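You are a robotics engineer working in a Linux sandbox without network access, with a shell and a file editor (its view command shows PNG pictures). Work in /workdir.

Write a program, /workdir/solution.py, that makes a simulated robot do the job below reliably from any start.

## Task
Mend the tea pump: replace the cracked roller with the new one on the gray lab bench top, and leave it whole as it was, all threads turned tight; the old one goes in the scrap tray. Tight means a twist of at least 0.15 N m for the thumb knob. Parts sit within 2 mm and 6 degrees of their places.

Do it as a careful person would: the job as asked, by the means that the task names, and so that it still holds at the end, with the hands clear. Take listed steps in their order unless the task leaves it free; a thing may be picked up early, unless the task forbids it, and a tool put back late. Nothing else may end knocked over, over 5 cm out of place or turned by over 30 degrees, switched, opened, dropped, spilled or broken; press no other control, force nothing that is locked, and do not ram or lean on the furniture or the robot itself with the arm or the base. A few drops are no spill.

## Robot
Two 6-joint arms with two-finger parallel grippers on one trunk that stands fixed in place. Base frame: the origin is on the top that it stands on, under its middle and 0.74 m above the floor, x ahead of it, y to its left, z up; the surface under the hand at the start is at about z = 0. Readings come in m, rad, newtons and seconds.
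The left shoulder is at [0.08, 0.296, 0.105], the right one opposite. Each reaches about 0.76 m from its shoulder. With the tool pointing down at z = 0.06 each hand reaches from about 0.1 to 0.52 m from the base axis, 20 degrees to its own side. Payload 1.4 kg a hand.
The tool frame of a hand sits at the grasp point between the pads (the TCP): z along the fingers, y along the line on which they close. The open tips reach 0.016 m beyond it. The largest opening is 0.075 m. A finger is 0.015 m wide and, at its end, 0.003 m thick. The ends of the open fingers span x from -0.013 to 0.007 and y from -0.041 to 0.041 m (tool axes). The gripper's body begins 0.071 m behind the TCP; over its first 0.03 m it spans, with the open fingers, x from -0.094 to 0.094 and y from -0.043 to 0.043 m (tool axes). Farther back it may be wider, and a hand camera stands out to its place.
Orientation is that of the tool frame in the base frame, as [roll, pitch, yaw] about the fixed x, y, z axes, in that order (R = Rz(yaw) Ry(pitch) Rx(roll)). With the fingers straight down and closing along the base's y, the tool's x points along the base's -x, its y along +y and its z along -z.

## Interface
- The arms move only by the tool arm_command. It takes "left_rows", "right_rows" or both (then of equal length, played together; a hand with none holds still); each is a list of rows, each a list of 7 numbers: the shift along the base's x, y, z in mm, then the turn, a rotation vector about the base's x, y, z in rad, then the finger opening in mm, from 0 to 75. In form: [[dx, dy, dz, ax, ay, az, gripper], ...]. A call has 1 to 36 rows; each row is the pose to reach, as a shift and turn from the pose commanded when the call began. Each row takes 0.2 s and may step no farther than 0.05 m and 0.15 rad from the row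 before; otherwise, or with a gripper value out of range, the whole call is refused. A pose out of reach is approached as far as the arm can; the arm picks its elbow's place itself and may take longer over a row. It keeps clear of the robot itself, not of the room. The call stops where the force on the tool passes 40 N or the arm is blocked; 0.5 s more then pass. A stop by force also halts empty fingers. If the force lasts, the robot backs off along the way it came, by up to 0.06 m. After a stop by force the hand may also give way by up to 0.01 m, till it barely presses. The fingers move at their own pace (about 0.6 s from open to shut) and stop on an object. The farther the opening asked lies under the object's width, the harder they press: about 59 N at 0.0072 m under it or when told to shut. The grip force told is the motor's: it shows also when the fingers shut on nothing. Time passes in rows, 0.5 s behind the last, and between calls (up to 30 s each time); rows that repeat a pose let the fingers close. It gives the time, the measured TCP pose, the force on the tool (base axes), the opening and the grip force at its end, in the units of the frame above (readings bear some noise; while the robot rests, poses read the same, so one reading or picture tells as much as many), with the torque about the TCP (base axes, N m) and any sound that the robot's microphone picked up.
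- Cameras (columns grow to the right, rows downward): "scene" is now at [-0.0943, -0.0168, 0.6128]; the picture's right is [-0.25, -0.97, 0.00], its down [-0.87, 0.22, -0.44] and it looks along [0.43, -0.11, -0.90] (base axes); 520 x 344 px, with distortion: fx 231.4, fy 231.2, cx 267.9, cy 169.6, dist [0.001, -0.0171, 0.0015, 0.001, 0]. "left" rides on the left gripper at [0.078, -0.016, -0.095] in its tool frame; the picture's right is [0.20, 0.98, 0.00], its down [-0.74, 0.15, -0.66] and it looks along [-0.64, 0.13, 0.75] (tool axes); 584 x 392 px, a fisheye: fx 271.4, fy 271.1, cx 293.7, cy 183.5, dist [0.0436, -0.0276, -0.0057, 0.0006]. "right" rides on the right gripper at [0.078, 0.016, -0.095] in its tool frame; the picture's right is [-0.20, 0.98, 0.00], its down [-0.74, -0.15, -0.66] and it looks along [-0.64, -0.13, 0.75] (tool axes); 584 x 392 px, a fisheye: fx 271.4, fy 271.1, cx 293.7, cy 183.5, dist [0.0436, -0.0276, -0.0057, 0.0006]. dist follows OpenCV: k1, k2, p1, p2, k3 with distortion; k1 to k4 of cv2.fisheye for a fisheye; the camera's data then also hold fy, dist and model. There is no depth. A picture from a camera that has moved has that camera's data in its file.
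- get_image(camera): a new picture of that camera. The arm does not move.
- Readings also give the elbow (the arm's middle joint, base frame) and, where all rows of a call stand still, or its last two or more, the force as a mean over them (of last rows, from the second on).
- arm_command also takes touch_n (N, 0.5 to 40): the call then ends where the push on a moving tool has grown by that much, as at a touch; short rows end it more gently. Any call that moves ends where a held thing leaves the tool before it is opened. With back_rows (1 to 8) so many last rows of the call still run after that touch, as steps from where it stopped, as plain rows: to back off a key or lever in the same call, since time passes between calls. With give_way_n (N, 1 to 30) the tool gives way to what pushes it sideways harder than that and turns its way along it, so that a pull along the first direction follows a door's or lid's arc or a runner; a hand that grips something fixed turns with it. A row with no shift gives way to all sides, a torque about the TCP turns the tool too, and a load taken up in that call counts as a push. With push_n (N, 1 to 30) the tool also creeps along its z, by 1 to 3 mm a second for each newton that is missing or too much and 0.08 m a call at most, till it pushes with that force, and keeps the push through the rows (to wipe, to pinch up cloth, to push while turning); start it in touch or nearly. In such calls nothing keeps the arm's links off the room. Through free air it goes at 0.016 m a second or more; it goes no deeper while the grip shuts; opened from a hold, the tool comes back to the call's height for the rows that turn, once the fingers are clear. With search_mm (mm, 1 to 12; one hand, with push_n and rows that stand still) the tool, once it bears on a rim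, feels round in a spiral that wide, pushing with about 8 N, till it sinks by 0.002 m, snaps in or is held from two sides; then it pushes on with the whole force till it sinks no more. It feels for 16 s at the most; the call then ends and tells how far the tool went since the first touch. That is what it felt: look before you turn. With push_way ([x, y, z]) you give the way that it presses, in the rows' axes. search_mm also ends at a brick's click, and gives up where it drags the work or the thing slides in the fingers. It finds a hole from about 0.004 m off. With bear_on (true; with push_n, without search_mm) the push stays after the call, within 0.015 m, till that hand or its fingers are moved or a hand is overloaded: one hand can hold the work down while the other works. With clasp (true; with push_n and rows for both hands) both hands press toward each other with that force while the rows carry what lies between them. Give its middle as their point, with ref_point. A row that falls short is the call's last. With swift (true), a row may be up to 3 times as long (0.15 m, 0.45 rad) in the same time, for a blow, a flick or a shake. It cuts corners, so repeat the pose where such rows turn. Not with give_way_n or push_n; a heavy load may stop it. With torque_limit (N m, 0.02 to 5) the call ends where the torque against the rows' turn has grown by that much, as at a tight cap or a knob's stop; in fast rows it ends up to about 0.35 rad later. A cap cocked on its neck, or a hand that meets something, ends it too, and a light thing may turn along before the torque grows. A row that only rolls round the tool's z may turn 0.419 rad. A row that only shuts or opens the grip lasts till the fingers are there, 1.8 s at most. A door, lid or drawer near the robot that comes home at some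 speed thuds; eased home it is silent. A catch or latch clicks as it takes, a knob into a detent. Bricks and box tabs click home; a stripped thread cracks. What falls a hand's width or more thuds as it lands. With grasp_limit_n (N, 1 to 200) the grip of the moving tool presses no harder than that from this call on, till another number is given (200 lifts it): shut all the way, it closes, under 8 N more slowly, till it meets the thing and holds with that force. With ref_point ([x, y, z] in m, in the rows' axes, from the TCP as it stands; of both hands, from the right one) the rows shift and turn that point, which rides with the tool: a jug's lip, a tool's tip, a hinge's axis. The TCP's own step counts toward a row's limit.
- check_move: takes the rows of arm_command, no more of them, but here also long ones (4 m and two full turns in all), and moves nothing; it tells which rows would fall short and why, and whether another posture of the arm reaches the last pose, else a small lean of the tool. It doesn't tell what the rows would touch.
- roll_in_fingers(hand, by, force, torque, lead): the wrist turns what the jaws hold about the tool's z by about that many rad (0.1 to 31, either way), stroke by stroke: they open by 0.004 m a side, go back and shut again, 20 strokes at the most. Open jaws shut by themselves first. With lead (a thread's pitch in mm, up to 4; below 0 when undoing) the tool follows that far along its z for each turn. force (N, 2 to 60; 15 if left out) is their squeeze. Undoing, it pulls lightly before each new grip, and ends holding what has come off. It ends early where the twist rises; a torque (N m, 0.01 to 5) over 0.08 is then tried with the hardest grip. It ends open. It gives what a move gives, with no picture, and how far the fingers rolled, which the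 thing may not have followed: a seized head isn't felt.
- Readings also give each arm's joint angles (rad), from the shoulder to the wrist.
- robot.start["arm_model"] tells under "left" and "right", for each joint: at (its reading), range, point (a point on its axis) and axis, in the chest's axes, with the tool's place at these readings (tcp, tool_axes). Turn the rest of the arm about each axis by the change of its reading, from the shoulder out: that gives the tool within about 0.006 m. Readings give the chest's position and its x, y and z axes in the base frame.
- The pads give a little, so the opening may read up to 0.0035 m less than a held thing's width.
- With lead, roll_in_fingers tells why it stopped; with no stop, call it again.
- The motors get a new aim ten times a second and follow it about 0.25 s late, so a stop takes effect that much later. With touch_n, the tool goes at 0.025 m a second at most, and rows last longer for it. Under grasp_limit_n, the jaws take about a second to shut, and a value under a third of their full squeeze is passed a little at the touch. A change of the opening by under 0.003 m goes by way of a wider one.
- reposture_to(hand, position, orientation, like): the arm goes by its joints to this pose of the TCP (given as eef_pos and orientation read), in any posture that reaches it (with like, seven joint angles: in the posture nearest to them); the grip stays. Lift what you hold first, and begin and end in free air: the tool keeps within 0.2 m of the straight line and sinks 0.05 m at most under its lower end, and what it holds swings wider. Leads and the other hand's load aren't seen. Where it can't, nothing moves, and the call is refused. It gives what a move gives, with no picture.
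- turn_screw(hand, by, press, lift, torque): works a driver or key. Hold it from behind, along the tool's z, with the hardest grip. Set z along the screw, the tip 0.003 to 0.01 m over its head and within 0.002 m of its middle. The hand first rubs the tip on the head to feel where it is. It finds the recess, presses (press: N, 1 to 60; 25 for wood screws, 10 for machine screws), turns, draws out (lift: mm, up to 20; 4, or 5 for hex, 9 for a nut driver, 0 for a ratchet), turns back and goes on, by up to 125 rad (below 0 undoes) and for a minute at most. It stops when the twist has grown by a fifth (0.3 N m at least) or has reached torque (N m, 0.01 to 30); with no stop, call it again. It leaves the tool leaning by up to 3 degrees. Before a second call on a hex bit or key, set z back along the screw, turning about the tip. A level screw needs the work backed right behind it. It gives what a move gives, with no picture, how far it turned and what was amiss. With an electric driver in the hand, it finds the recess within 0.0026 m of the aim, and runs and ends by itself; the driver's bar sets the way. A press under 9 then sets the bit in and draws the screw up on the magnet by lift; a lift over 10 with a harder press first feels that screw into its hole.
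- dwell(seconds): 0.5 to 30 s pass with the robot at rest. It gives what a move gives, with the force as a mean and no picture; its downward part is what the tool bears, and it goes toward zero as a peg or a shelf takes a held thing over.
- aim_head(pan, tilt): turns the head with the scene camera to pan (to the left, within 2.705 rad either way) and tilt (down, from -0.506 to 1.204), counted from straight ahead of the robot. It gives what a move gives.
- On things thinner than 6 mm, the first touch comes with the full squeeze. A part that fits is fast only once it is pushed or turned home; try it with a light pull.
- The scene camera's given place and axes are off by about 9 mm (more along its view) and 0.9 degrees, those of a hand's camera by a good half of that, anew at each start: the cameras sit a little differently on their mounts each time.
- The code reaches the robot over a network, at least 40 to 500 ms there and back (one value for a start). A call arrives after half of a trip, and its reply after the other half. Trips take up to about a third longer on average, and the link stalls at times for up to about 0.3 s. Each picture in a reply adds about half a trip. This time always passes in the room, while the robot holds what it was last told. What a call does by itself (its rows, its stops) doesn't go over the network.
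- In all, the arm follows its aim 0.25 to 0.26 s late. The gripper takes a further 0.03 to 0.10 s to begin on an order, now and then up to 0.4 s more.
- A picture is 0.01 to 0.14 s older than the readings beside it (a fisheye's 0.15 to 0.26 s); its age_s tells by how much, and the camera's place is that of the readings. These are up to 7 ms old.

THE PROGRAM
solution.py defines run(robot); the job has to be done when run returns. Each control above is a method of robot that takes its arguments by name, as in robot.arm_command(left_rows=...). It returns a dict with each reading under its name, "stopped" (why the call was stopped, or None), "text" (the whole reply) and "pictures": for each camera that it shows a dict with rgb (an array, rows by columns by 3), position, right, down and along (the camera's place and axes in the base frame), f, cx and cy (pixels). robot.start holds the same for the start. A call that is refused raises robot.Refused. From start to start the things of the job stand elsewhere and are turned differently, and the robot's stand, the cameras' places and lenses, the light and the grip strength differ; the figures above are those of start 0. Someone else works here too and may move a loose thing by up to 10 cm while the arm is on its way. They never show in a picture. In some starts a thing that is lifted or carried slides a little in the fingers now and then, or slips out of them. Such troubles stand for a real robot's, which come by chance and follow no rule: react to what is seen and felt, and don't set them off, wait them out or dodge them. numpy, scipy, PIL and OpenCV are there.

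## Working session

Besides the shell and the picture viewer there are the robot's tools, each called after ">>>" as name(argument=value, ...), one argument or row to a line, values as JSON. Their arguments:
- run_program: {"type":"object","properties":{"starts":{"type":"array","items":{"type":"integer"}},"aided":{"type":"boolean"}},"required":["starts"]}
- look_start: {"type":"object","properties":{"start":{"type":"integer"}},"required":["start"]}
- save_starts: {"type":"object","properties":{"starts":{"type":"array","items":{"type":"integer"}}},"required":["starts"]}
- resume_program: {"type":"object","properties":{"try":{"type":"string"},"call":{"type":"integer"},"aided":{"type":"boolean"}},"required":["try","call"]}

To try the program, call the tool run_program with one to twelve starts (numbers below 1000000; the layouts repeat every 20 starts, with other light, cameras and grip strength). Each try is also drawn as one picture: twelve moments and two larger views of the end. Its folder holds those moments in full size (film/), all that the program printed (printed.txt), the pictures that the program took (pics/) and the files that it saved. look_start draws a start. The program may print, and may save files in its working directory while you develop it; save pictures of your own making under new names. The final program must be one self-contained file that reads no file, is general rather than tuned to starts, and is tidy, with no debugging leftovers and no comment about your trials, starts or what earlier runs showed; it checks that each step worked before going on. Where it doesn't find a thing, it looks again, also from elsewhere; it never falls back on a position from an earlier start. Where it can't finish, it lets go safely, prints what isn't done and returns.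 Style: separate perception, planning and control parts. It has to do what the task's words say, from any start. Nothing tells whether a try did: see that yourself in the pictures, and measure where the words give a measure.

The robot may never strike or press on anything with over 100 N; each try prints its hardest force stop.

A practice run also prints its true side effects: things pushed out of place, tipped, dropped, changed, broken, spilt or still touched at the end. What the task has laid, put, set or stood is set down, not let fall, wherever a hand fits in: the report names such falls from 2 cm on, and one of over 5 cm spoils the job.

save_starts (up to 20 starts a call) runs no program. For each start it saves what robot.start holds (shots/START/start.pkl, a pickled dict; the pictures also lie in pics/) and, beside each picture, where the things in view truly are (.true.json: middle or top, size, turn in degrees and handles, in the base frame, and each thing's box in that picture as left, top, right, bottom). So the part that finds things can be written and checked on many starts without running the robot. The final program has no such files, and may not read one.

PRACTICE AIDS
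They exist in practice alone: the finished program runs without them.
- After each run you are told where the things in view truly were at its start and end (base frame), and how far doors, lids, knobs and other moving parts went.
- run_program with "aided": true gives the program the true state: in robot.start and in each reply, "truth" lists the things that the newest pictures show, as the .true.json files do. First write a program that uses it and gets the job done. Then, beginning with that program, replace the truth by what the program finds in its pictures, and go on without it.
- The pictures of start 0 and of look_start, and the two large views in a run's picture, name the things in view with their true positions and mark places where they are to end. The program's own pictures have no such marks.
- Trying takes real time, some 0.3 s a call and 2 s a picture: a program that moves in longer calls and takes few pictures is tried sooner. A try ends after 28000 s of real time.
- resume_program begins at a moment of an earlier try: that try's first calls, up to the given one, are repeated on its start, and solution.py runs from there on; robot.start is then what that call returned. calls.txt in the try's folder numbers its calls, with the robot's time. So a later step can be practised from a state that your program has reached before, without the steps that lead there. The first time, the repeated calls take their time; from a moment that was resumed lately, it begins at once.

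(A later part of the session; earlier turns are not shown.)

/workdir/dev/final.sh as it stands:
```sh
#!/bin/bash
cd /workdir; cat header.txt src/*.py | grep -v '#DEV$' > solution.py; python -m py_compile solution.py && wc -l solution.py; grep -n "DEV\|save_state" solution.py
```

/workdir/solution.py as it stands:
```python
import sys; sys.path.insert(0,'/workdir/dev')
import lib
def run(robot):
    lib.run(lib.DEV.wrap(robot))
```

>>> run_program(
  starts=[161,181,182,183,184,185,186,187,188,190,191,192],
  aided=true,
)

```text
start 161: the program ran to its end; ended at 901 s after 364 calls; force stops 0; side effects: none; picture: runs/036_start161/film.png
truly, at the start (base frame, m): roller middle [0.107, 0.081, 0.012], turned -138.0 degrees; roller middle [0.294, -0.141, 0.077], turned -90.0 degrees; rotor disc middle [0.285, -0.125, 0.093], turned -90.0 degrees; bearing bridge middle [0.285, -0.125, 0.112], turned -90.0 degrees; thumb knob middle [0.285, -0.069, 0.123], turned -90.0 degrees; thumb knob middle [0.285, -0.181, 0.123], turned -90.0 degrees; cracked roller middle [0.266, -0.125, 0.077], turned -90.0 degrees; scrap tray top [0.319, 0.044, 0.004], turned -108.0 degrees; sample cup middle [0.435, -0.433, 0.049], turned -90.0 degrees; cup lid middle [0.33, -0.427, 0.007], turned -90.0 degrees; sample cup middle [0.435, -0.508, 0.049], turned -90.0 degrees; cup lid middle [0.243, -0.427, 0.007], turned -90.0 degrees; scrap tray middle [0.319, 0.044, 0.013], turned -108.0 degrees; sample cup middle [0.435, -0.583, 0.049], turned -90.0 degrees; leaflet middle [0.567, -0.038, 0.133], turned -95.0 degrees; sample cup middle [0.435, -0.658, 0.049], turned -90.0 degrees
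truly, at the end (base frame, m): roller middle [0.266, -0.125, 0.077], turned 27.0 degrees; roller middle [0.294, -0.142, 0.077], turned -90.0 degrees; rotor disc middle [0.285, -0.125, 0.093], turned -90.0 degrees; bearing bridge middle [0.284, -0.125, 0.112], turned -90.0 degrees; shaft collar middle [0.285, -0.125, 0.102], turned -105.0 degrees; thumb knob middle [0.285, -0.069, 0.123], turned -61.0 degrees; thumb knob middle [0.285, -0.181, 0.123], turned -53.0 degrees; cracked roller middle [0.32, 0.042, 0.016], turned 75.0 degrees; scrap tray top [0.319, 0.044, 0.004], turned -108.0 degrees; cup lid middle [0.243, -0.427, 0.007], turned -90.0 degrees; cup lid middle [0.33, -0.427, 0.007], turned -90.0 degrees; sample cup middle [0.435, -0.433, 0.049], turned -90.0 degrees; sample cup middle [0.435, -0.508, 0.049], turned -90.0 degrees; scrap tray middle [0.319, 0.044, 0.013], turned -108.0 degrees; sample cup middle [0.435, -0.583, 0.049], turned -90.0 degrees; tasting board middle [0.285, -0.645, 0.016], turned -90.0 degrees
The pump is mended.

start 181: the program ran to its end; ended at 973 s after 389 calls; force stops 0; side effects: none; picture: runs/036_start181/film.png
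truly, at the start (base frame, m): roller middle [0.107, 0.081, 0.012], turned -138.0 degrees; roller middle [0.294, -0.141, 0.077], turned -90.0 degrees; rotor disc middle [0.285, -0.125, 0.093], turned -90.0 degrees; bearing bridge middle [0.285, -0.125, 0.112], turned -90.0 degrees; thumb knob middle [0.285, -0.069, 0.123], turned -90.0 degrees; thumb knob middle [0.285, -0.181, 0.123], turned -90.0 degrees; cracked roller middle [0.266, -0.125, 0.077], turned -90.0 degrees; scrap tray top [0.319, 0.044, 0.004], turned -108.0 degrees; sample cup middle [0.435, -0.433, 0.049], turned -90.0 degrees; cup lid middle [0.33, -0.427, 0.007], turned -90.0 degrees; sample cup middle [0.435, -0.508, 0.049], turned -90.0 degrees; cup lid middle [0.243, -0.427, 0.007], turned -90.0 degrees; scrap tray middle [0.319, 0.044, 0.013], turned -108.0 degrees; sample cup middle [0.435, -0.583, 0.049], turned -90.0 degrees; leaflet middle [0.567, -0.038, 0.133], turned -95.0 degrees; sample cup middle [0.435, -0.658, 0.049], turned -90.0 degrees
truly, at the end (base frame, m): roller middle [0.266, -0.125, 0.077], turned 133.0 degrees; roller middle [0.295, -0.141, 0.077], turned -90.0 degrees; rotor disc middle [0.285, -0.125, 0.093], turned -90.0 degrees; bearing bridge middle [0.285, -0.125, 0.112], turned -90.0 degrees; shaft collar middle [0.285, -0.125, 0.102], turned -89.0 degrees; thumb knob middle [0.285, -0.069, 0.123], turned -46.0 degrees; thumb knob middle [0.285, -0.181, 0.123], turned -46.0 degrees; cracked roller middle [0.318, 0.044, 0.016], turned 75.0 degrees; scrap tray top [0.319, 0.044, 0.004], turned -108.0 degrees; cup lid middle [0.243, -0.427, 0.007], turned -90.0 degrees; cup lid middle [0.33, -0.427, 0.007], turned -90.0 degrees; sample cup middle [0.435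, -0.433, 0.049], turned -90.0 degrees; sample cup middle [0.435, -0.508, 0.049], turned -90.0 degrees; scrap tray middle [0.319, 0.044, 0.013], turned -108.0 degrees; sample cup middle [0.435, -0.583, 0.049], turned -90.0 degrees; tasting board middle [0.285, -0.645, 0.016], turned -90.0 degrees
The pump is mended.

start 182: the program ran to its end; ended at 877 s after 352 calls; force stops 0; side effects: none; picture: runs/036_start182/film.png
truly, at the start (base frame, m): roller middle [0.297, -0.102, 0.012], turned 107.0 degrees; rotor disc middle [0.185, -0.125, 0.093], turned -90.0 degrees; bearing bridge middle [0.185, -0.125, 0.112], turned -90.0 degrees; thumb knob middle [0.185, -0.069, 0.123], turned -90.0 degrees; thumb knob middle [0.185, -0.181, 0.123], turned -90.0 degrees; cracked roller middle [0.166, -0.125, 0.077], turned -90.0 degrees; scrap tray top [0.231, -0.276, 0.004], turned -81.0 degrees; sample cup middle [0.335, -0.433, 0.049], turned -90.0 degrees; scrap tray middle [0.231, -0.276, 0.013], turned -81.0 degrees; sample cup middle [0.335, -0.508, 0.049], turned -90.0 degrees; cup lid middle [0.23, -0.427, 0.007], turned -90.0 degrees; leaflet middle [0.465, -0.007, 0.133], turned -79.0 degrees; sample cup middle [0.335, -0.583, 0.049], turned -90.0 degrees; cup lid middle [0.143, -0.427, 0.007], turned -90.0 degrees; leaflet middle [0.529, -0.645, 0.133], turned -90.0 degrees; sample cup middle [0.335, -0.658, 0.049], turned -90.0 degrees
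truly, at the end (base frame, m): roller middle [0.166, -0.125, 0.077], turned 1.0 degrees; roller middle [0.195, -0.109, 0.077], turned -90.0 degrees; rotor disc middle [0.185, -0.125, 0.093], turned -90.0 degrees; bearing bridge middle [0.185, -0.124, 0.112], turned -90.0 degrees; thumb knob middle [0.185, -0.069, 0.123], turned -40.0 degrees; thumb knob middle [0.185, -0.181, 0.123], turned -24.0 degrees; cracked roller middle [0.232, -0.276, 0.016], turned -164.0 degrees; scrap tray top [0.231, -0.276, 0.004], turned -81.0 degrees; scrap tray middle [0.231, -0.276, 0.013], turned -81.0 degrees; sample cup middle [0.335, -0.433, 0.049], turned -90.0 degrees; cup lid middle [0.23, -0.427, 0.007], turned -90.0 degrees; cup lid middle [0.143, -0.427, 0.007], turned -90.0 degrees; sample cup middle [0.335, -0.508, 0.049], turned -90.0 degrees; sample cup middle [0.335, -0.583, 0.049], turned -90.0 degrees; leaflet middle [0.465, -0.007, 0.133], turned -79.0 degrees; tasting board middle [0.185, -0.645, 0.016], turned -90.0 degrees
The pump is mended.

start 183: the program ran to its end; ended at 1085 s after 378 calls; force stops 0; side effects: none; picture: runs/036_start183/film.png
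truly, at the start (base frame, m): roller middle [0.143, 0.015, 0.012], turned 63.0 degrees; rotor disc middle [0.285, -0.025, 0.093], turned -90.0 degrees; bearing bridge middle [0.285, -0.025, 0.112], turned -90.0 degrees; thumb knob middle [0.285, 0.031, 0.123], turned -90.0 degrees; thumb knob middle [0.285, -0.081, 0.123], turned -90.0 degrees; cracked roller middle [0.266, -0.025, 0.077], turned -90.0 degrees; scrap tray top [0.4, -0.177, 0.004], turned -92.0 degrees; sample cup middle [0.435, -0.333, 0.049], turned -90.0 degrees; cup lid middle [0.33, -0.327, 0.007], turned -90.0 degrees; sample cup middle [0.435, -0.408, 0.049], turned -90.0 degrees; scrap tray middle [0.4, -0.177, 0.013], turned -92.0 degrees; cup lid middle [0.243, -0.327, 0.007], turned -90.0 degrees; sample cup middle [0.435, -0.483, 0.049], turned -90.0 degrees; sample cup middle [0.435, -0.558, 0.049], turned -90.0 degrees; leaflet middle [0.598, -0.095, 0.133], turned -86.0 degrees; tasting board middle [0.285, -0.545, 0.016], turned -90.0 degrees
truly, at the end (base frame, m): roller middle [0.266, -0.025, 0.077], turned 138.0 degrees; roller middle [0.295, -0.041, 0.077], turned -90.0 degrees; rotor disc middle [0.285, -0.025, 0.093], turned -90.0 degrees; bearing bridge middle [0.284, -0.025, 0.112], turned -90.0 degrees; shaft collar middle [0.285, -0.025, 0.102], turned -77.0 degrees; thumb knob middle [0.285, 0.031, 0.123], turned -31.0 degrees; thumb knob middle [0.285, -0.081, 0.123], turned -57.0 degrees; cracked roller middle [0.405, -0.176, 0.016], turned -75.0 degrees; scrap tray top [0.4, -0.177, 0.004], turned -92.0 degrees; cup lid middle [0.243, -0.327, 0.007], turned -90.0 degrees; cup lid middle [0.33, -0.327, 0.007], turned -90.0 degrees; sample cup middle [0.435,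 -0.333, 0.049], turned -90.0 degrees; sample cup middle [0.435, -0.408, 0.049], turned -90.0 degrees; scrap tray middle [0.4, -0.177, 0.013], turned -92.0 degrees; sample cup middle [0.435, -0.483, 0.049], turned -90.0 degrees; tasting board middle [0.285, -0.545, 0.016], turned -90.0 degrees
The pump is mended.

start 184: the program ran to its end; ended at 975 s after 386 calls; force stops 0; side effects: none; picture: runs/036_start184/film.png
truly, at the start (base frame, m): roller middle [0.225, 0.212, 0.012], turned -163.0 degrees; rotor disc middle [0.235, 0.075, 0.093], turned -90.0 degrees; bearing bridge middle [0.235, 0.075, 0.112], turned -90.0 degrees; thumb knob middle [0.235, 0.131, 0.123], turned -90.0 degrees; thumb knob middle [0.235, 0.019, 0.123], turned -90.0 degrees; cracked roller middle [0.216, 0.075, 0.077], turned -90.0 degrees; scrap tray top [0.266, -0.075, 0.004], turned -89.0 degrees; sample cup middle [0.385, -0.308, 0.049], turned -90.0 degrees; sample cup middle [0.385, -0.233, 0.049], turned -90.0 degrees; sample cup middle [0.385, -0.383, 0.049], turned -90.0 degrees; cup lid middle [0.28, -0.227, 0.007], turned -90.0 degrees; sample cup middle [0.385, -0.458, 0.049], turned -90.0 degrees; leaflet middle [0.579, -0.445, 0.133], turned -90.0 degrees; cup lid middle [0.193, -0.227, 0.007], turned -90.0 degrees; tasting board middle [0.235, -0.445, 0.016], turned -90.0 degrees; reusable straw middle [0.395, -0.558, 0.055], turned -90.0 degrees
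truly, at the end (base frame, m): roller middle [0.216, 0.075, 0.077], turned 77.0 degrees; rotor disc middle [0.235, 0.075, 0.093], turned -91.0 degrees; bearing bridge middle [0.235, 0.075, 0.112], turned -90.0 degrees; thumb knob middle [0.235, 0.131, 0.123], turned -52.0 degrees; thumb knob middle [0.235, 0.019, 0.123], turned -48.0 degrees; cracked roller middle [0.267, -0.075, 0.016], turned 105.0 degrees; scrap tray top [0.266, -0.075, 0.004], turned -89.0 degrees; sample cup middle [0.385, -0.308, 0.049], turned -90.0 degrees; cup lid middle [0.28, -0.227, 0.007], turned -90.0 degrees; sample cup middle [0.385, -0.383, 0.049], turned -90.0 degrees; sample cup middle [0.385, -0.233, 0.049], turned -90.0 degrees; cup lid middle [0.193, -0.227, 0.007], turned -90.0 degrees; tasting board middle [0.235, -0.445, 0.016], turned -90.0 degrees; sample cup middle [0.385, -0.458, 0.049], turned -90.0 degrees; scrap tray middle [0.266, -0.075, 0.013], turned -89.0 degrees; reusable straw middle [0.395, -0.558, 0.055], turned -90.0 degrees
Setback: the bridge left the fingers.
The pump is mended.

start 185: the program ran to its end; ended at 1044 s after 393 calls; force stops 0; side effects: none; picture: runs/036_start185/film.png
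truly, at the start (base frame, m): roller middle [0.295, 0.165, 0.012], turned 16.0 degrees; rotor disc middle [0.285, 0.025, 0.093], turned -90.0 degrees; bearing bridge middle [0.285, 0.025, 0.112], turned -90.0 degrees; thumb knob middle [0.285, 0.081, 0.123], turned -90.0 degrees; thumb knob middle [0.285, -0.031, 0.123], turned -90.0 degrees; scrap tray top [0.303, -0.175, 0.004], turned -109.0 degrees; sample cup middle [0.435, -0.283, 0.049], turned -90.0 degrees; sample cup middle [0.435, -0.358, 0.049], turned -90.0 degrees; cup lid middle [0.33, -0.277, 0.007], turned -90.0 degrees; sample cup middle [0.435, -0.433, 0.049], turned -90.0 degrees; scrap tray middle [0.303, -0.175, 0.013], turned -109.0 degrees; cup lid middle [0.243, -0.277, 0.007], turned -90.0 degrees; sample cup middle [0.435, -0.508, 0.049], turned -90.0 degrees; tasting board middle [0.285, -0.495, 0.016], turned -90.0 degrees; leaflet middle [0.629, -0.495, 0.133], turned -90.0 degrees; reusable straw middle [0.445, -0.608, 0.055], turned -90.0 degrees
truly, at the end (base frame, m): roller middle [0.266, 0.025, 0.077], turned -90.0 degrees; roller middle [0.295, 0.009, 0.077], turned -90.0 degrees; rotor disc middle [0.286, 0.025, 0.093], turned -90.0 degrees; bearing bridge middle [0.286, 0.025, 0.112], turned -90.0 degrees; shaft collar middle [0.285, 0.025, 0.102], turned 30.0 degrees; thumb knob middle [0.285, 0.081, 0.123], turned 15.0 degrees; thumb knob middle [0.285, -0.031, 0.123], turned -60.0 degrees; cracked roller middle [0.305, -0.175, 0.016], turned 149.0 degrees; scrap tray top [0.303, -0.175, 0.004], turned -109.0 degrees; cup lid middle [0.243, -0.277, 0.007], turned -90.0 degrees; cup lid middle [0.33, -0.277, 0.007], turned -90.0 degrees; scrap tray middle [0.303,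 -0.175, 0.013], turned -109.0 degrees; sample cup middle [0.435, -0.283, 0.049], turned -90.0 degrees; sample cup middle [0.435, -0.358, 0.049], turned -90.0 degrees; tasting board middle [0.285, -0.495, 0.016], turned -90.0 degrees; sample cup middle [0.435, -0.433, 0.049], turned -90.0 degrees
Setback: the bridge left the fingers.
The pump is mended.

start 186: the program ran to its end; ended at 1019 s after 389 calls; force stops 0; side effects: none; picture: runs/036_start186/film.png
truly, at the start (base frame, m): roller middle [0.29, 0.186, 0.012], turned -116.0 degrees; rotor disc middle [0.285, 0.025, 0.093], turned -90.0 degrees; bearing bridge middle [0.285, 0.025, 0.112], turned -90.0 degrees; thumb knob middle [0.285, 0.081, 0.123], turned -90.0 degrees; thumb knob middle [0.285, -0.031, 0.123], turned -90.0 degrees; scrap tray top [0.306, -0.166, 0.004], turned -114.0 degrees; sample cup middle [0.435, -0.283, 0.049], turned -90.0 degrees; sample cup middle [0.435, -0.358, 0.049], turned -90.0 degrees; cup lid middle [0.33, -0.277, 0.007], turned -90.0 degrees; sample cup middle [0.435, -0.433, 0.049], turned -90.0 degrees; cup lid middle [0.243, -0.277, 0.007], turned -90.0 degrees; scrap tray middle [0.306, -0.166, 0.013], turned -114.0 degrees; sample cup middle [0.435, -0.508, 0.049], turned -90.0 degrees; tasting board middle [0.285, -0.495, 0.016], turned -90.0 degrees; leaflet middle [0.532, 0.066, 0.133], turned -88.0 degrees; leaflet middle [0.629, -0.495, 0.133], turned -90.0 degrees
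truly, at the end (base frame, m): roller middle [0.266, 0.025, 0.077], turned -130.0 degrees; roller middle [0.295, 0.008, 0.077], turned -90.0 degrees; roller middle [0.294, 0.042, 0.077], turned -90.0 degrees; rotor disc middle [0.285, 0.025, 0.093], turned -91.0 degrees; bearing bridge middle [0.285, 0.024, 0.112], turned -90.0 degrees; shaft collar middle [0.285, 0.025, 0.102], turned -90.0 degrees; thumb knob middle [0.285, 0.081, 0.123], turned -65.0 degrees; thumb knob middle [0.285, -0.031, 0.123], turned -10.0 degrees; cracked roller middle [0.306, -0.166, 0.016], turned -135.0 degrees; scrap tray top [0.306, -0.166, 0.004], turned -114.0 degrees; cup lid middle [0.243, -0.277, 0.007], turned -90.0 degrees; cup lid middle [0.33, -0.277, 0.007], turned -90.0 degrees; sample cup middle [0.435, -0.283, 0.049], turned -90.0 degrees; scrap tray middle [0.306, -0.166, 0.013], turned -114.0 degrees; sample cup middle [0.435, -0.358, 0.049], turned -90.0 degrees; tasting board middle [0.285, -0.495, 0.016], turned -90.0 degrees
The pump is mended.

start 187: the program ran to its end; ended at 944 s after 383 calls; force stops 0; side effects: none; picture: runs/036_start187/film.png
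truly, at the start (base frame, m): roller middle [0.184, 0.128, 0.012], turned -130.0 degrees; rotor disc middle [0.235, -0.125, 0.093], turned -90.0 degrees; bearing bridge middle [0.235, -0.125, 0.112], turned -90.0 degrees; thumb knob middle [0.235, -0.069, 0.123], turned -90.0 degrees; thumb knob middle [0.235, -0.181, 0.123], turned -90.0 degrees; cracked roller middle [0.216, -0.125, 0.077], turned -90.0 degrees; scrap tray top [0.233, -0.32, 0.004], turned -74.0 degrees; scrap tray middle [0.233, -0.32, 0.013], turned -74.0 degrees; sample cup middle [0.385, -0.433, 0.049], turned -90.0 degrees; cup lid middle [0.28, -0.427, 0.007], turned -90.0 degrees; cup lid middle [0.193, -0.427, 0.007], turned -90.0 degrees; sample cup middle [0.385, -0.508, 0.049], turned -90.0 degrees; leaflet middle [0.484, -0.132, 0.133], turned -98.0 degrees; sample cup middle [0.385, -0.583, 0.049], turned -90.0 degrees; tasting board middle [0.235, -0.645, 0.016], turned -90.0 degrees; sample cup middle [0.385, -0.658, 0.049], turned -90.0 degrees
truly, at the end (base frame, m): roller middle [0.216, -0.125, 0.077], turned -100.0 degrees; rotor disc middle [0.235, -0.125, 0.093], turned -90.0 degrees; bearing bridge middle [0.235, -0.125, 0.112], turned -90.0 degrees; thumb knob middle [0.235, -0.069, 0.123], turned -14.0 degrees; thumb knob middle [0.235, -0.181, 0.123], turned -53.0 degrees; cracked roller middle [0.235, -0.321, 0.016], turned -60.0 degrees; scrap tray top [0.233, -0.32, 0.004], turned -74.0 degrees; scrap tray middle [0.233, -0.32, 0.013], turned -74.0 degrees; cup lid middle [0.28, -0.427, 0.007], turned -90.0 degrees; cup lid middle [0.193, -0.427, 0.007], turned -90.0 degrees; sample cup middle [0.385, -0.433, 0.049], turned -90.0 degrees; sample cup middle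 [0.385, -0.508, 0.049], turned -90.0 degrees; leaflet middle [0.484, -0.132, 0.133], turned -98.0 degrees; sample cup middle [0.385, -0.583, 0.049], turned -90.0 degrees; tasting board middle [0.235, -0.645, 0.016], turned -90.0 degrees; sample cup middle [0.385, -0.658, 0.049], turned -90.0 degrees
The pump is mended.

start 188: the program ran to its end; ended at 1073 s after 379 calls; force stops 0; side effects: none; picture: runs/036_start188/film.png
truly, at the start (base frame, m): roller middle [0.402, 0.085, 0.012], turned 115.0 degrees; rotor disc middle [0.285, -0.025, 0.093], turned -90.0 degrees; bearing bridge middle [0.285, -0.025, 0.112], turned -90.0 degrees; thumb knob middle [0.285, 0.031, 0.123], turned -90.0 degrees; thumb knob middle [0.285, -0.081, 0.123], turned -90.0 degrees; cracked roller middle [0.266, -0.025, 0.077], turned -90.0 degrees; scrap tray top [0.253, -0.182, 0.004], turned -76.0 degrees; sample cup middle [0.435, -0.333, 0.049], turned -90.0 degrees; cup lid middle [0.33, -0.327, 0.007], turned -90.0 degrees; sample cup middle [0.435, -0.408, 0.049], turned -90.0 degrees; cup lid middle [0.243, -0.327, 0.007], turned -90.0 degrees; sample cup middle [0.435, -0.483, 0.049], turned -90.0 degrees; scrap tray middle [0.253, -0.182, 0.013], turned -76.0 degrees; sample cup middle [0.435, -0.558, 0.049], turned -90.0 degrees; tasting board middle [0.285, -0.545, 0.016], turned -90.0 degrees; leaflet middle [0.581, -0.056, 0.133], turned -85.0 degrees
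truly, at the end (base frame, m): roller middle [0.266, -0.025, 0.077], turned 160.0 degrees; roller middle [0.294, -0.041, 0.077], turned -90.0 degrees; roller middle [0.294, -0.008, 0.077], turned -90.0 degrees; rotor disc middle [0.285, -0.025, 0.093], turned -90.0 degrees; bearing bridge middle [0.285, -0.024, 0.112], turned -90.0 degrees; shaft collar middle [0.285, -0.025, 0.102], turned -95.0 degrees; thumb knob middle [0.285, 0.031, 0.123], turned 6.0 degrees; thumb knob middle [0.285, -0.081, 0.123], turned -68.0 degrees; cracked roller middle [0.254, -0.181, 0.016], turned 166.0 degrees; scrap tray top [0.253, -0.182, 0.004], turned -76.0 degrees; cup lid middle [0.243, -0.327, 0.007], turned -90.0 degrees; cup lid middle [0.33, -0.327, 0.007], turned -90.0 degrees; scrap tray middle [0.253, -0.182, 0.013], turned -76.0 degrees; sample cup middle [0.435, -0.333, 0.049], turned -90.0 degrees; sample cup middle [0.435, -0.408, 0.049], turned -90.0 degrees; sample cup middle [0.435, -0.483, 0.049], turned -90.0 degrees
The pump is mended.

start 190: the program ran to its end; ended at 990 s after 375 calls; force stops 0; side effects: none; picture: runs/036_start190/film.png
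truly, at the start (base frame, m): roller middle [0.179, -0.016, 0.012], turned 156.0 degrees; rotor disc middle [0.285, 0.075, 0.093], turned -90.0 degrees; bearing bridge middle [0.285, 0.075, 0.112], turned -90.0 degrees; thumb knob middle [0.285, 0.131, 0.123], turned -90.0 degrees; thumb knob middle [0.285, 0.019, 0.123], turned -90.0 degrees; cracked roller middle [0.266, 0.075, 0.077], turned -90.0 degrees; scrap tray top [0.255, -0.103, 0.004], turned -92.0 degrees; sample cup middle [0.435, -0.308, 0.049], turned -90.0 degrees; sample cup middle [0.435, -0.233, 0.049], turned -90.0 degrees; sample cup middle [0.435, -0.383, 0.049], turned -90.0 degrees; cup lid middle [0.33, -0.227, 0.007], turned -90.0 degrees; sample cup middle [0.435, -0.458, 0.049], turned -90.0 degrees; leaflet middle [0.558, 0.185, 0.133], turned -82.0 degrees; cup lid middle [0.243, -0.227, 0.007], turned -90.0 degrees; tasting board middle [0.285, -0.445, 0.016], turned -90.0 degrees; scrap tray middle [0.255, -0.103, 0.013], turned -92.0 degrees
truly, at the end (base frame, m): roller middle [0.266, 0.075, 0.077], turned -83.0 degrees; roller middle [0.295, 0.059, 0.077], turned -90.0 degrees; roller middle [0.295, 0.092, 0.077], turned -92.0 degrees; rotor disc middle [0.285, 0.075, 0.093], turned -90.0 degrees; bearing bridge middle [0.286, 0.075, 0.112], turned -90.0 degrees; shaft collar middle [0.285, 0.075, 0.102], turned -88.0 degrees; thumb knob middle [0.285, 0.131, 0.123], turned -21.0 degrees; thumb knob middle [0.285, 0.019, 0.123], turned -21.0 degrees; cracked roller middle [0.255, -0.102, 0.016], turned 135.0 degrees; scrap tray top [0.255, -0.103, 0.004], turned -92.0 degrees; cup lid middle [0.243, -0.227, 0.007], turned -90.0 degrees; cup lid middle [0.33, -0.227,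 0.007], turned -90.0 degrees; sample cup middle [0.435, -0.308, 0.049], turned -90.0 degrees; tasting board middle [0.285, -0.445, 0.016], turned -90.0 degrees; sample cup middle [0.435, -0.233, 0.049], turned -90.0 degrees; sample cup middle [0.435, -0.383, 0.049], turned -90.0 degrees
The pump is mended.

start 191: the program ran to its end; ended at 1016 s after 385 calls; force stops 0; side effects: none; picture: runs/036_start191/film.png
truly, at the start (base frame, m): roller middle [0.306, 0.084, 0.012], turned -102.0 degrees; rotor disc middle [0.235, -0.075, 0.093], turned -90.0 degrees; bearing bridge middle [0.235, -0.075, 0.112], turned -90.0 degrees; thumb knob middle [0.235, -0.019, 0.123], turned -90.0 degrees; thumb knob middle [0.235, -0.131, 0.123], turned -90.0 degrees; cracked roller middle [0.216, -0.075, 0.077], turned -90.0 degrees; scrap tray top [0.269, -0.242, 0.004], turned -73.0 degrees; sample cup middle [0.385, -0.383, 0.049], turned -90.0 degrees; sample cup middle [0.385, -0.458, 0.049], turned -90.0 degrees; scrap tray middle [0.269, -0.242, 0.013], turned -73.0 degrees; cup lid middle [0.28, -0.377, 0.007], turned -90.0 degrees; sample cup middle [0.385, -0.533, 0.049], turned -90.0 degrees; cup lid middle [0.193, -0.377, 0.007], turned -90.0 degrees; leaflet middle [0.455, -0.015, 0.133], turned -88.0 degrees; sample cup middle [0.385, -0.608, 0.049], turned -90.0 degrees; leaflet middle [0.579, -0.595, 0.133], turned -90.0 degrees
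truly, at the end (base frame, m): roller middle [0.216, -0.075, 0.077], turned -88.0 degrees; roller middle [0.244, -0.058, 0.077], turned -90.0 degrees; rotor disc middle [0.235, -0.075, 0.093], turned -91.0 degrees; bearing bridge middle [0.235, -0.074, 0.112], turned -90.0 degrees; shaft collar middle [0.235, -0.075, 0.102], turned -86.0 degrees; thumb knob middle [0.235, -0.019, 0.123], turned 69.0 degrees; thumb knob middle [0.235, -0.131, 0.123], turned -56.0 degrees; cracked roller middle [0.273, -0.242, 0.016], turned -93.0 degrees; scrap tray top [0.269, -0.242, 0.004], turned -73.0 degrees; scrap tray middle [0.269, -0.242, 0.013], turned -73.0 degrees; cup lid middle [0.28, -0.377, 0.007], turned -90.0 degrees; sample cup middle [0.385, -0.383, 0.049], turned -90.0 degrees; cup lid middle [0.193, -0.377, 0.007], turned -90.0 degrees; sample cup middle [0.385, -0.458, 0.049], turned -90.0 degrees; sample cup middle [0.385, -0.533, 0.049], turned -90.0 degrees; tasting board middle [0.235, -0.595, 0.016], turned -90.0 degrees
The pump is mended.

start 192: the program ran to its end; ended at 1008 s after 385 calls; force stops 0; side effects: none; picture: runs/036_start192/film.png
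truly, at the start (base frame, m): roller middle [0.066, -0.065, 0.012], turned -85.0 degrees; rotor disc middle [0.185, -0.075, 0.093], turned -90.0 degrees; bearing bridge middle [0.185, -0.075, 0.112], turned -90.0 degrees; thumb knob middle [0.185, -0.019, 0.123], turned -90.0 degrees; thumb knob middle [0.185, -0.131, 0.123], turned -90.0 degrees; cracked roller middle [0.166, -0.075, 0.077], turned -90.0 degrees; scrap tray top [0.168, -0.233, 0.004], turned -89.0 degrees; sample cup middle [0.335, -0.383, 0.049], turned -90.0 degrees; sample cup middle [0.335, -0.458, 0.049], turned -90.0 degrees; cup lid middle [0.23, -0.377, 0.007], turned -90.0 degrees; leaflet middle [0.458, 0.074, 0.133], turned -103.0 degrees; sample cup middle [0.335, -0.533, 0.049], turned -90.0 degrees; scrap tray middle [0.168, -0.233, 0.013], turned -89.0 degrees; leaflet middle [0.529, -0.595, 0.133], turned -90.0 degrees; sample cup middle [0.335, -0.608, 0.049], turned -90.0 degrees; tasting board middle [0.185, -0.595, 0.016], turned -90.0 degrees
truly, at the end (base frame, m): roller middle [0.166, -0.075, 0.077], turned 20.0 degrees; roller middle [0.194, -0.059, 0.077], turned -90.0 degrees; rotor disc middle [0.185, -0.075, 0.093], turned -90.0 degrees; bearing bridge middle [0.184, -0.074, 0.112], turned -90.0 degrees; shaft collar middle [0.185, -0.075, 0.102], turned -105.0 degrees; thumb knob middle [0.185, -0.019, 0.123], turned -176.0 degrees; thumb knob middle [0.185, -0.131, 0.123], turned -64.0 degrees; cracked roller middle [0.163, -0.233, 0.016], turned 105.0 degrees; scrap tray top [0.168, -0.233, 0.004], turned -89.0 degrees; sample cup middle [0.335, -0.383, 0.049], turned -90.0 degrees; cup lid middle [0.23, -0.377, 0.007], turned -90.0 degrees; scrap tray middle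 [0.168, -0.233, 0.013], turned -89.0 degrees; cup lid middle [0.143, -0.377, 0.007], turned -90.0 degrees; sample cup middle [0.335, -0.458, 0.049], turned -90.0 degrees; sample cup middle [0.335, -0.533, 0.049], turned -90.0 degrees; leaflet middle [0.458, 0.074, 0.133], turned -103.0 degrees
The pump is mended.
```

```bash
cd /workdir && bash dev/final.sh && wc -l solution.py && awk 'length>120' solution.py | head && python -m pyflakes solution.py; grep -n -i -E "DEV|truth|open\(|debug|trial|start [0-9]" solution.py | head -20; grep -l leant runs/036*/log.txt 2>/dev/null | head
```

```text
2041 solution.py
474:TRIAL_TWISTS = np.vstack([np.zeros(6), np.random.default_rng(0).standard_normal((3000, 6))])
682:def best_trial(score, jacobian, covariance, reach):
684:    trials = TRIAL_TWISTS @ np.linalg.cholesky(covariance).T
685:    trials *= min(1.3, reach / 2.5 / np.std(trials[:200] @ jacobian.T))
688:    places = np.clip(np.round((trials @ jacobian.T + reach) / PROFILE_STEP).astype(int), 0, score.shape[1] - 1)
689:    return trials[smooth[np.arange(len(jacobian)), places].sum(1).argmax()]
703:        twist = best_trial(score, jacobian, covariance, reach) if reach > 8 else np.zeros(6)
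728:        twists = scale * TRIAL_TWISTS[:1200] @ np.linalg.cholesky(covariance).T
729:        trials = np.array([twisted(move, twist) for twist in twists])
732:            moved = points[colours == colour] @ trials[:, :3, :3].transpose(0, 2, 1) + trials[:, None, :3, 3]
735:        move = trials[scores.argmax()]
788:        trials = [fit_outline(view, guess, covariance, others, (6, 3)) for guess in turned]
789:        fit = max(trials, key=lambda trial: trial.matched)
```

```bash
cd /workdir && wc -l solution.py && python -m pyflakes solution.py; python -c "import ast;ast.parse(open('solution.py').read());print('ok')"; ls runs | tail -15; sed -n 1,330p solution.py
```

```text
2041 solution.py
ok
035_start177
035_start179
035_start213
036_start161
036_start181
036_start182
036_start183
036_start184
036_start185
036_start186
036_start187
036_start188
036_start190
036_start191
036_start192
"""Mends the tea pump: takes it apart, swaps the cracked roller for the new one and puts it together again.

Perception fits the outlines of known shapes to the pictures. The pump serves as the landmark by which
each hand learns where it truly is. Planning chooses hands, grasps, ways and parking places. Control
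moves the hands, checks each step by sight or by feel, and recovers from mishaps.
"""

import contextlib
import copy
import functools
import itertools
from dataclasses import dataclass, replace

import cv2
import numpy as np
from scipy import ndimage
from scipy.spatial.transform import Rotation


# ======================================================================================
# Geometry (mm and rad; a pose is a 4 x 4 matrix, a twist is a shift and then a turn)
# ======================================================================================

DEG, QUARTER = np.pi / 180, np.pi / 2
UP = np.array([0.0, 0.0, 1.0])


def make_pose(position=(0, 0, 0), turn=(0, 0, 0)):
    pose = np.eye(4)
    pose[:3, :3] = cv2.Rodrigues(np.array(turn, float))[0]
    pose[:3, 3] = position
    return pose


def upright(x, y, z, yaw=0.0):
    return make_pose((x, y, z), (0, 0, yaw))


def inverse(pose):
    result = np.eye(4)
    result[:3, :3] = pose[:3, :3].T
    result[:3, 3] = -pose[:3, :3].T @ pose[:3, 3]
    return result


def apply(pose, points):
    return np.asarray(points, float) @ pose[:3, :3].T + pose[:3, 3]


def turn_vector(matrix):
    return Rotation.from_matrix(matrix).as_rotvec()


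def twisted(pose, twist):
    """The pose moved by a twist given in its own axes."""
    return pose @ make_pose(twist[:3], twist[3:])


def twist_between(start, end):
    step = inverse(start) @ end
    return np.r_[step[:3, 3], turn_vector(step[:3, :3])]


def shifted(pose, shift):
    return make_pose(shift) @ pose


def raised(pose, height):
    return shifted(pose, height * UP)


def swung(pose, angle):
    """The pose turned about the vertical through its origin."""
    return upright(*pose[:3, 3], angle) @ shifted(pose, -pose[:3, 3])


def part_way(start, goal, share):
    turn = turn_vector(start[:3, :3].T @ goal[:3, :3])
    return shifted(start @ make_pose(turn=share * turn), share * (goal - start)[:3, 3])


def between(start, goal, step, turn_step):
    """Poses along the straight way to the goal, the start left out."""
    twist = twist_between(start, goal)
    count = int(max(np.linalg.norm(twist[:3]) / step, np.linalg.norm(twist[3:]) / turn_step)) + 1
    return [part_way(start, goal, (number + 1) / count) for number in range(count)]


def yaw_of(pose):
    return np.arctan2(pose[1, 0], pose[0, 0])


def heading(yaw):
    return np.array([np.cos(yaw), np.sin(yaw), 0.0])


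def wrap(angle, period=2 * np.pi):
    return (angle + period / 2) % period - period / 2


def unit(vectors):
    return vectors / np.maximum(np.linalg.norm(vectors, axis=-1, keepdims=True), 1e-12)


def tilt_of(pose):
    return np.arccos(np.clip(pose[2, 2], -1, 1))


def attitude(yaw, tilt):
    return upright(0, 0, 0, yaw) @ make_pose(turn=(tilt, 0, 0))


def squared(pose):
    """The attitude nearest to a pose in which a thing stands, lies on its side or is upside down."""
    quarters = round(tilt_of(pose) / QUARTER)
    return attitude(np.arctan2(pose[0, 2], -pose[1, 2]) if quarters == 1 else yaw_of(pose), quarters * QUARTER)


def apart(first, second):
    """The distance between two poses, seen from above."""
    return np.linalg.norm(first[:2, 3] - second[:2, 3])


def difference(first, second):
    """How unlike two poses are, in mm; a turn counts with the way of a point 30 mm from its axis."""
    return np.linalg.norm(twist_between(first, second) * (1, 1, 1, 30, 30, 30))


def level_grid(centre, radius, cell, height=0.0):
    """A square of points on a level plane, as rows (along y) by columns (along x) by 3."""
    steps = cell * np.arange(-int(radius / cell), int(radius / cell) + 1)
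    x, y = np.meshgrid(centre[0] + steps, centre[1] + steps)
    return np.dstack([x, y, np.full_like(x, height)])


def spread(*sigmas):
    """A covariance of independent values."""
    return np.diag(np.square(np.array(sigmas, float)))


def carried(covariance, pose):
    """The covariance of a frame's twist, in the axes of a body that rides in it at this pose."""
    back = pose[:3, :3].T
    adjoint = np.block([[back, -back @ np.cross(np.eye(3), pose[:3, 3])], [np.zeros((3, 3)), back]])
    return adjoint @ covariance @ adjoint.T


# ======================================================================================
# Shapes
# ======================================================================================

class Box:
    """A block with rounded edges, aligned with the axes of its body."""

    def __init__(self, colour, low, high, bevel=0.0, traced=True):
        self.colour, self.bevel, self.traced = colour, bevel, traced
        self.low, self.high = np.array(low, float), np.array(high, float)
        self.foot, self.top = low[2], high[2]

    def beside(self, points):
        """How far each point lies outside the solid, seen from above."""
        beyond = np.maximum(self.low[:2] - points[..., :2], points[..., :2] - self.high[:2])
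        return np.linalg.norm(np.maximum(beyond, 0), axis=-1) + np.minimum(beyond.max(-1), 0)

    def corners(self):
        return np.array(list(itertools.product(*zip(self.low, self.high))))

    def distance(self, eye, rays):
        """How far each ray runs before it meets the solid."""
        rays = np.where(np.abs(rays) < 1e-9, 1e-9, rays)
        first, second = (self.low - eye) / rays, (self.high - eye) / rays
        enter, leave = np.minimum(first, second).max(1), np.maximum(first, second).min(1)
        return np.where((enter < leave) & (enter > 0), enter, np.inf)

    def outline(self, eye):
        """Points on the silhouette, their tangents and their outward normals."""
        corners = np.array([self.low + self.bevel, self.high - self.bevel])
        faces_eye = np.array([eye < corners[0], eye > corners[1]])
        points, tangents = [], []
        for along, first, second in ((0, 1, 2), (1, 2, 0), (2, 0, 1)):
            count = int((self.high[along] - self.low[along]) / 3.3)
            for i, j in itertools.product((0, 1), repeat=2):
                if faces_eye[i, first] != faces_eye[j, second]:
                    line = np.zeros((count, 3))
                    line[:, along] = np.linspace(*corners[:, along], count + 2)[1:-1]
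                    line[:, first], line[:, second] = corners[i, first], corners[j, second]
                    points.append(line)
                    tangents.append(np.tile(np.eye(3)[along], (count, 1)))
        points, tangents = np.concatenate(points), np.concatenate(tangents)
        normals = outward_normals(eye, points, tangents, points - corners.mean(0))
        return points + self.bevel * normals, tangents, normals


class Cylinder:
    """A round solid along the z axis of its body."""

    def __init__(self, colour, radius, foot, top, centre=(0, 0), bevel=0.0, traced=True):
        self.colour, self.bevel, self.traced = colour, bevel, traced
        self.radius, self.foot, self.top = radius, foot, top
        self.centre = np.array(centre, float)

    def beside(self, points):
        return np.linalg.norm(points[..., :2] - self.centre, axis=-1) - self.radius

    def corners(self):
        return np.array([(*(self.centre + self.radius * heading(angle)[:2]), height)
                         for angle in np.arange(16) * np.pi / 8 for height in (self.foot, self.top)])

    def distance(self, eye, rays):
        offset, flat = eye[:2] - self.centre, rays[:, :2]
        square = np.maximum((flat ** 2).sum(1), 1e-12)
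        middle = -(flat @ offset) / square
        chord = middle ** 2 - (offset @ offset - self.radius ** 2) / square
        half = np.sqrt(np.maximum(chord, 0))
        slope = np.where(np.abs(rays[:, 2]) < 1e-9, 1e-9, rays[:, 2])
        first, second = (self.foot - eye[2]) / slope, (self.top - eye[2]) / slope
        enter = np.maximum(middle - half, np.minimum(first, second))
        leave = np.minimum(middle + half, np.maximum(first, second))
        return np.where((chord > 0) & (enter <= leave) & (enter > 0), enter, np.inf)

    def outline(self, eye):
        radius, foot, top = self.radius - self.bevel, self.foot + self.bevel, self.top - self.bevel
        toward = eye[:2] - self.centre
        angles = np.linspace(0, 2 * np.pi, 12 + 3 * int(self.radius + 0.5), endpoint=False)
        radial = np.c_[np.cos(angles), np.sin(angles)]
        wall_seen = radial @ toward > radius
        points, tangents = [], []
        for height, end_seen in ((top, eye[2] > top), (foot, eye[2] < foot)):
            rim = radial[wall_seen != end_seen]
            points.append(np.c_[self.centre + radius * rim, np.full(len(rim), height)])
            tangents.append(np.c_[-rim[:, 1], rim[:, 0], np.zeros(len(rim))])
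        if wall_seen.any():
            heights = np.linspace(foot, top, int((self.top - self.foot) / 2.3) + 2)[1:-1]
            for side in (-1, 1):
                angle = np.arctan2(toward[1], toward[0]) + side * np.arccos(radius / np.hypot(*toward))
                spot = self.centre + radius * np.array([np.cos(angle), np.sin(angle)])
                points.append(np.c_[np.tile(spot, (len(heights), 1)), heights])
                tangents.append(np.tile(UP, (len(heights), 1)))
        points, tangents = np.concatenate(points), np.concatenate(tangents)
        normals = outward_normals(eye, points, tangents, points - np.r_[self.centre, (foot + top) / 2])
        return points + self.bevel * normals, tangents, normals


class Circle:
    """A round mark on a level face, such as the mouth of a hole. It hides nothing."""

    traced = True

    def __init__(self, colour, radius, height, centre=(0, 0), bevel=0.0, arc=(0, 2 * np.pi), count=12):
        self.colour, self.radius, self.height, self.bevel = colour, radius, height, bevel
        self.centre, self.arc, self.count = np.array(centre, float), arc, count

    def distance(self, eye, rays):
        return np.full(len(rays), np.inf)

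    def outline(self, eye):
        angles = np.linspace(*self.arc, self.count, endpoint=False)
        radial = np.c_[np.cos(angles), np.sin(angles), np.zeros(len(angles))]
        points = np.r_[self.centre, self.height] + self.radius * radial
        tangents = np.cross(UP, radial)
        normals = outward_normals(eye, points, tangents, radial)
        return points + self.bevel * normals, tangents, normals


class Ridge:
    """A straight silhouette edge, with a point of the solid that lies behind it."""

    traced = True

    def __init__(self, colour, start, end, inside, count):
        self.colour, self.count = colour, count
        self.start, self.end, self.inside = (np.array(point, float) for point in (start, end, inside))

    def distance(self, eye, rays):
        return np.full(len(rays), np.inf)

    def outline(self, eye):
        points = np.linspace(self.start, self.end, self.count + 2)[1:-1]
        tangents = np.tile(unit(self.end - self.start), (self.count, 1))
        return points, tangents, outward_normals(eye, points, tangents, points - self.inside)


def outward_normals(eye, points, tangents, outward):
    normals = unit(np.cross(tangents, points - eye))
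    return normals * np.sign((normals * outward).sum(1))[:, None]


# ======================================================================================
# The pump and the hand. The world's origin is on the bench under the pump's shaft, x runs
# toward its hose wall, y along its bridge. A part's origin is the middle of its underside.
# ======================================================================================

@dataclass(eq=False)
class Body:
    """Solids that move as one. A body is recognised by the top face of its first solid."""

    solids: list
    pose: np.ndarray = None
    name: str = ""
    period: float = 0.0  # the turn after which it looks the same; 0 if it is round

    def holes(self):
        return [solid for solid in self.solids if solid.colour == "hole"]

    def bulk(self):
        return [solid for solid in self.solids if not isinstance(solid, Circle)]

    def clearance(self, points):
        """How far each world point is from the body and, if that is upright, from the room under it."""
        local = apply(inverse(self.pose), points)
        level, depth = local[..., 2], np.inf if tilt_of(self.pose) < 10 * DEG else 0.0
        return np.min([np.maximum(solid.beside(local), np.maximum(solid.foot - depth - level, level - solid.top))
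                       for solid in self.bulk()], axis=0)

    def at(self, pose):
        return replace(self, pose=pose)


@dataclass(eq=False)
class Part(Body):
    width: float = 0.0  # between the fingers
    pinch: float = 0.0  # the height at which it is gripped
    tips: tuple = ()  # the heights of the tips of the posts over which it goes
    tumbles: tuple = ()  # the tilts at which it can rest and look otherwise than upright
    threaded: bool = False
    snaps: bool = False
    seat: np.ndarray = None  # its pose in the whole pump
    fast: bool = False  # it has been pressed or screwed home
    adrift: bool = False  # it has been handled, and not since been seen to stand on the bench or in its seat
python3.13: No module named pyflakes
```

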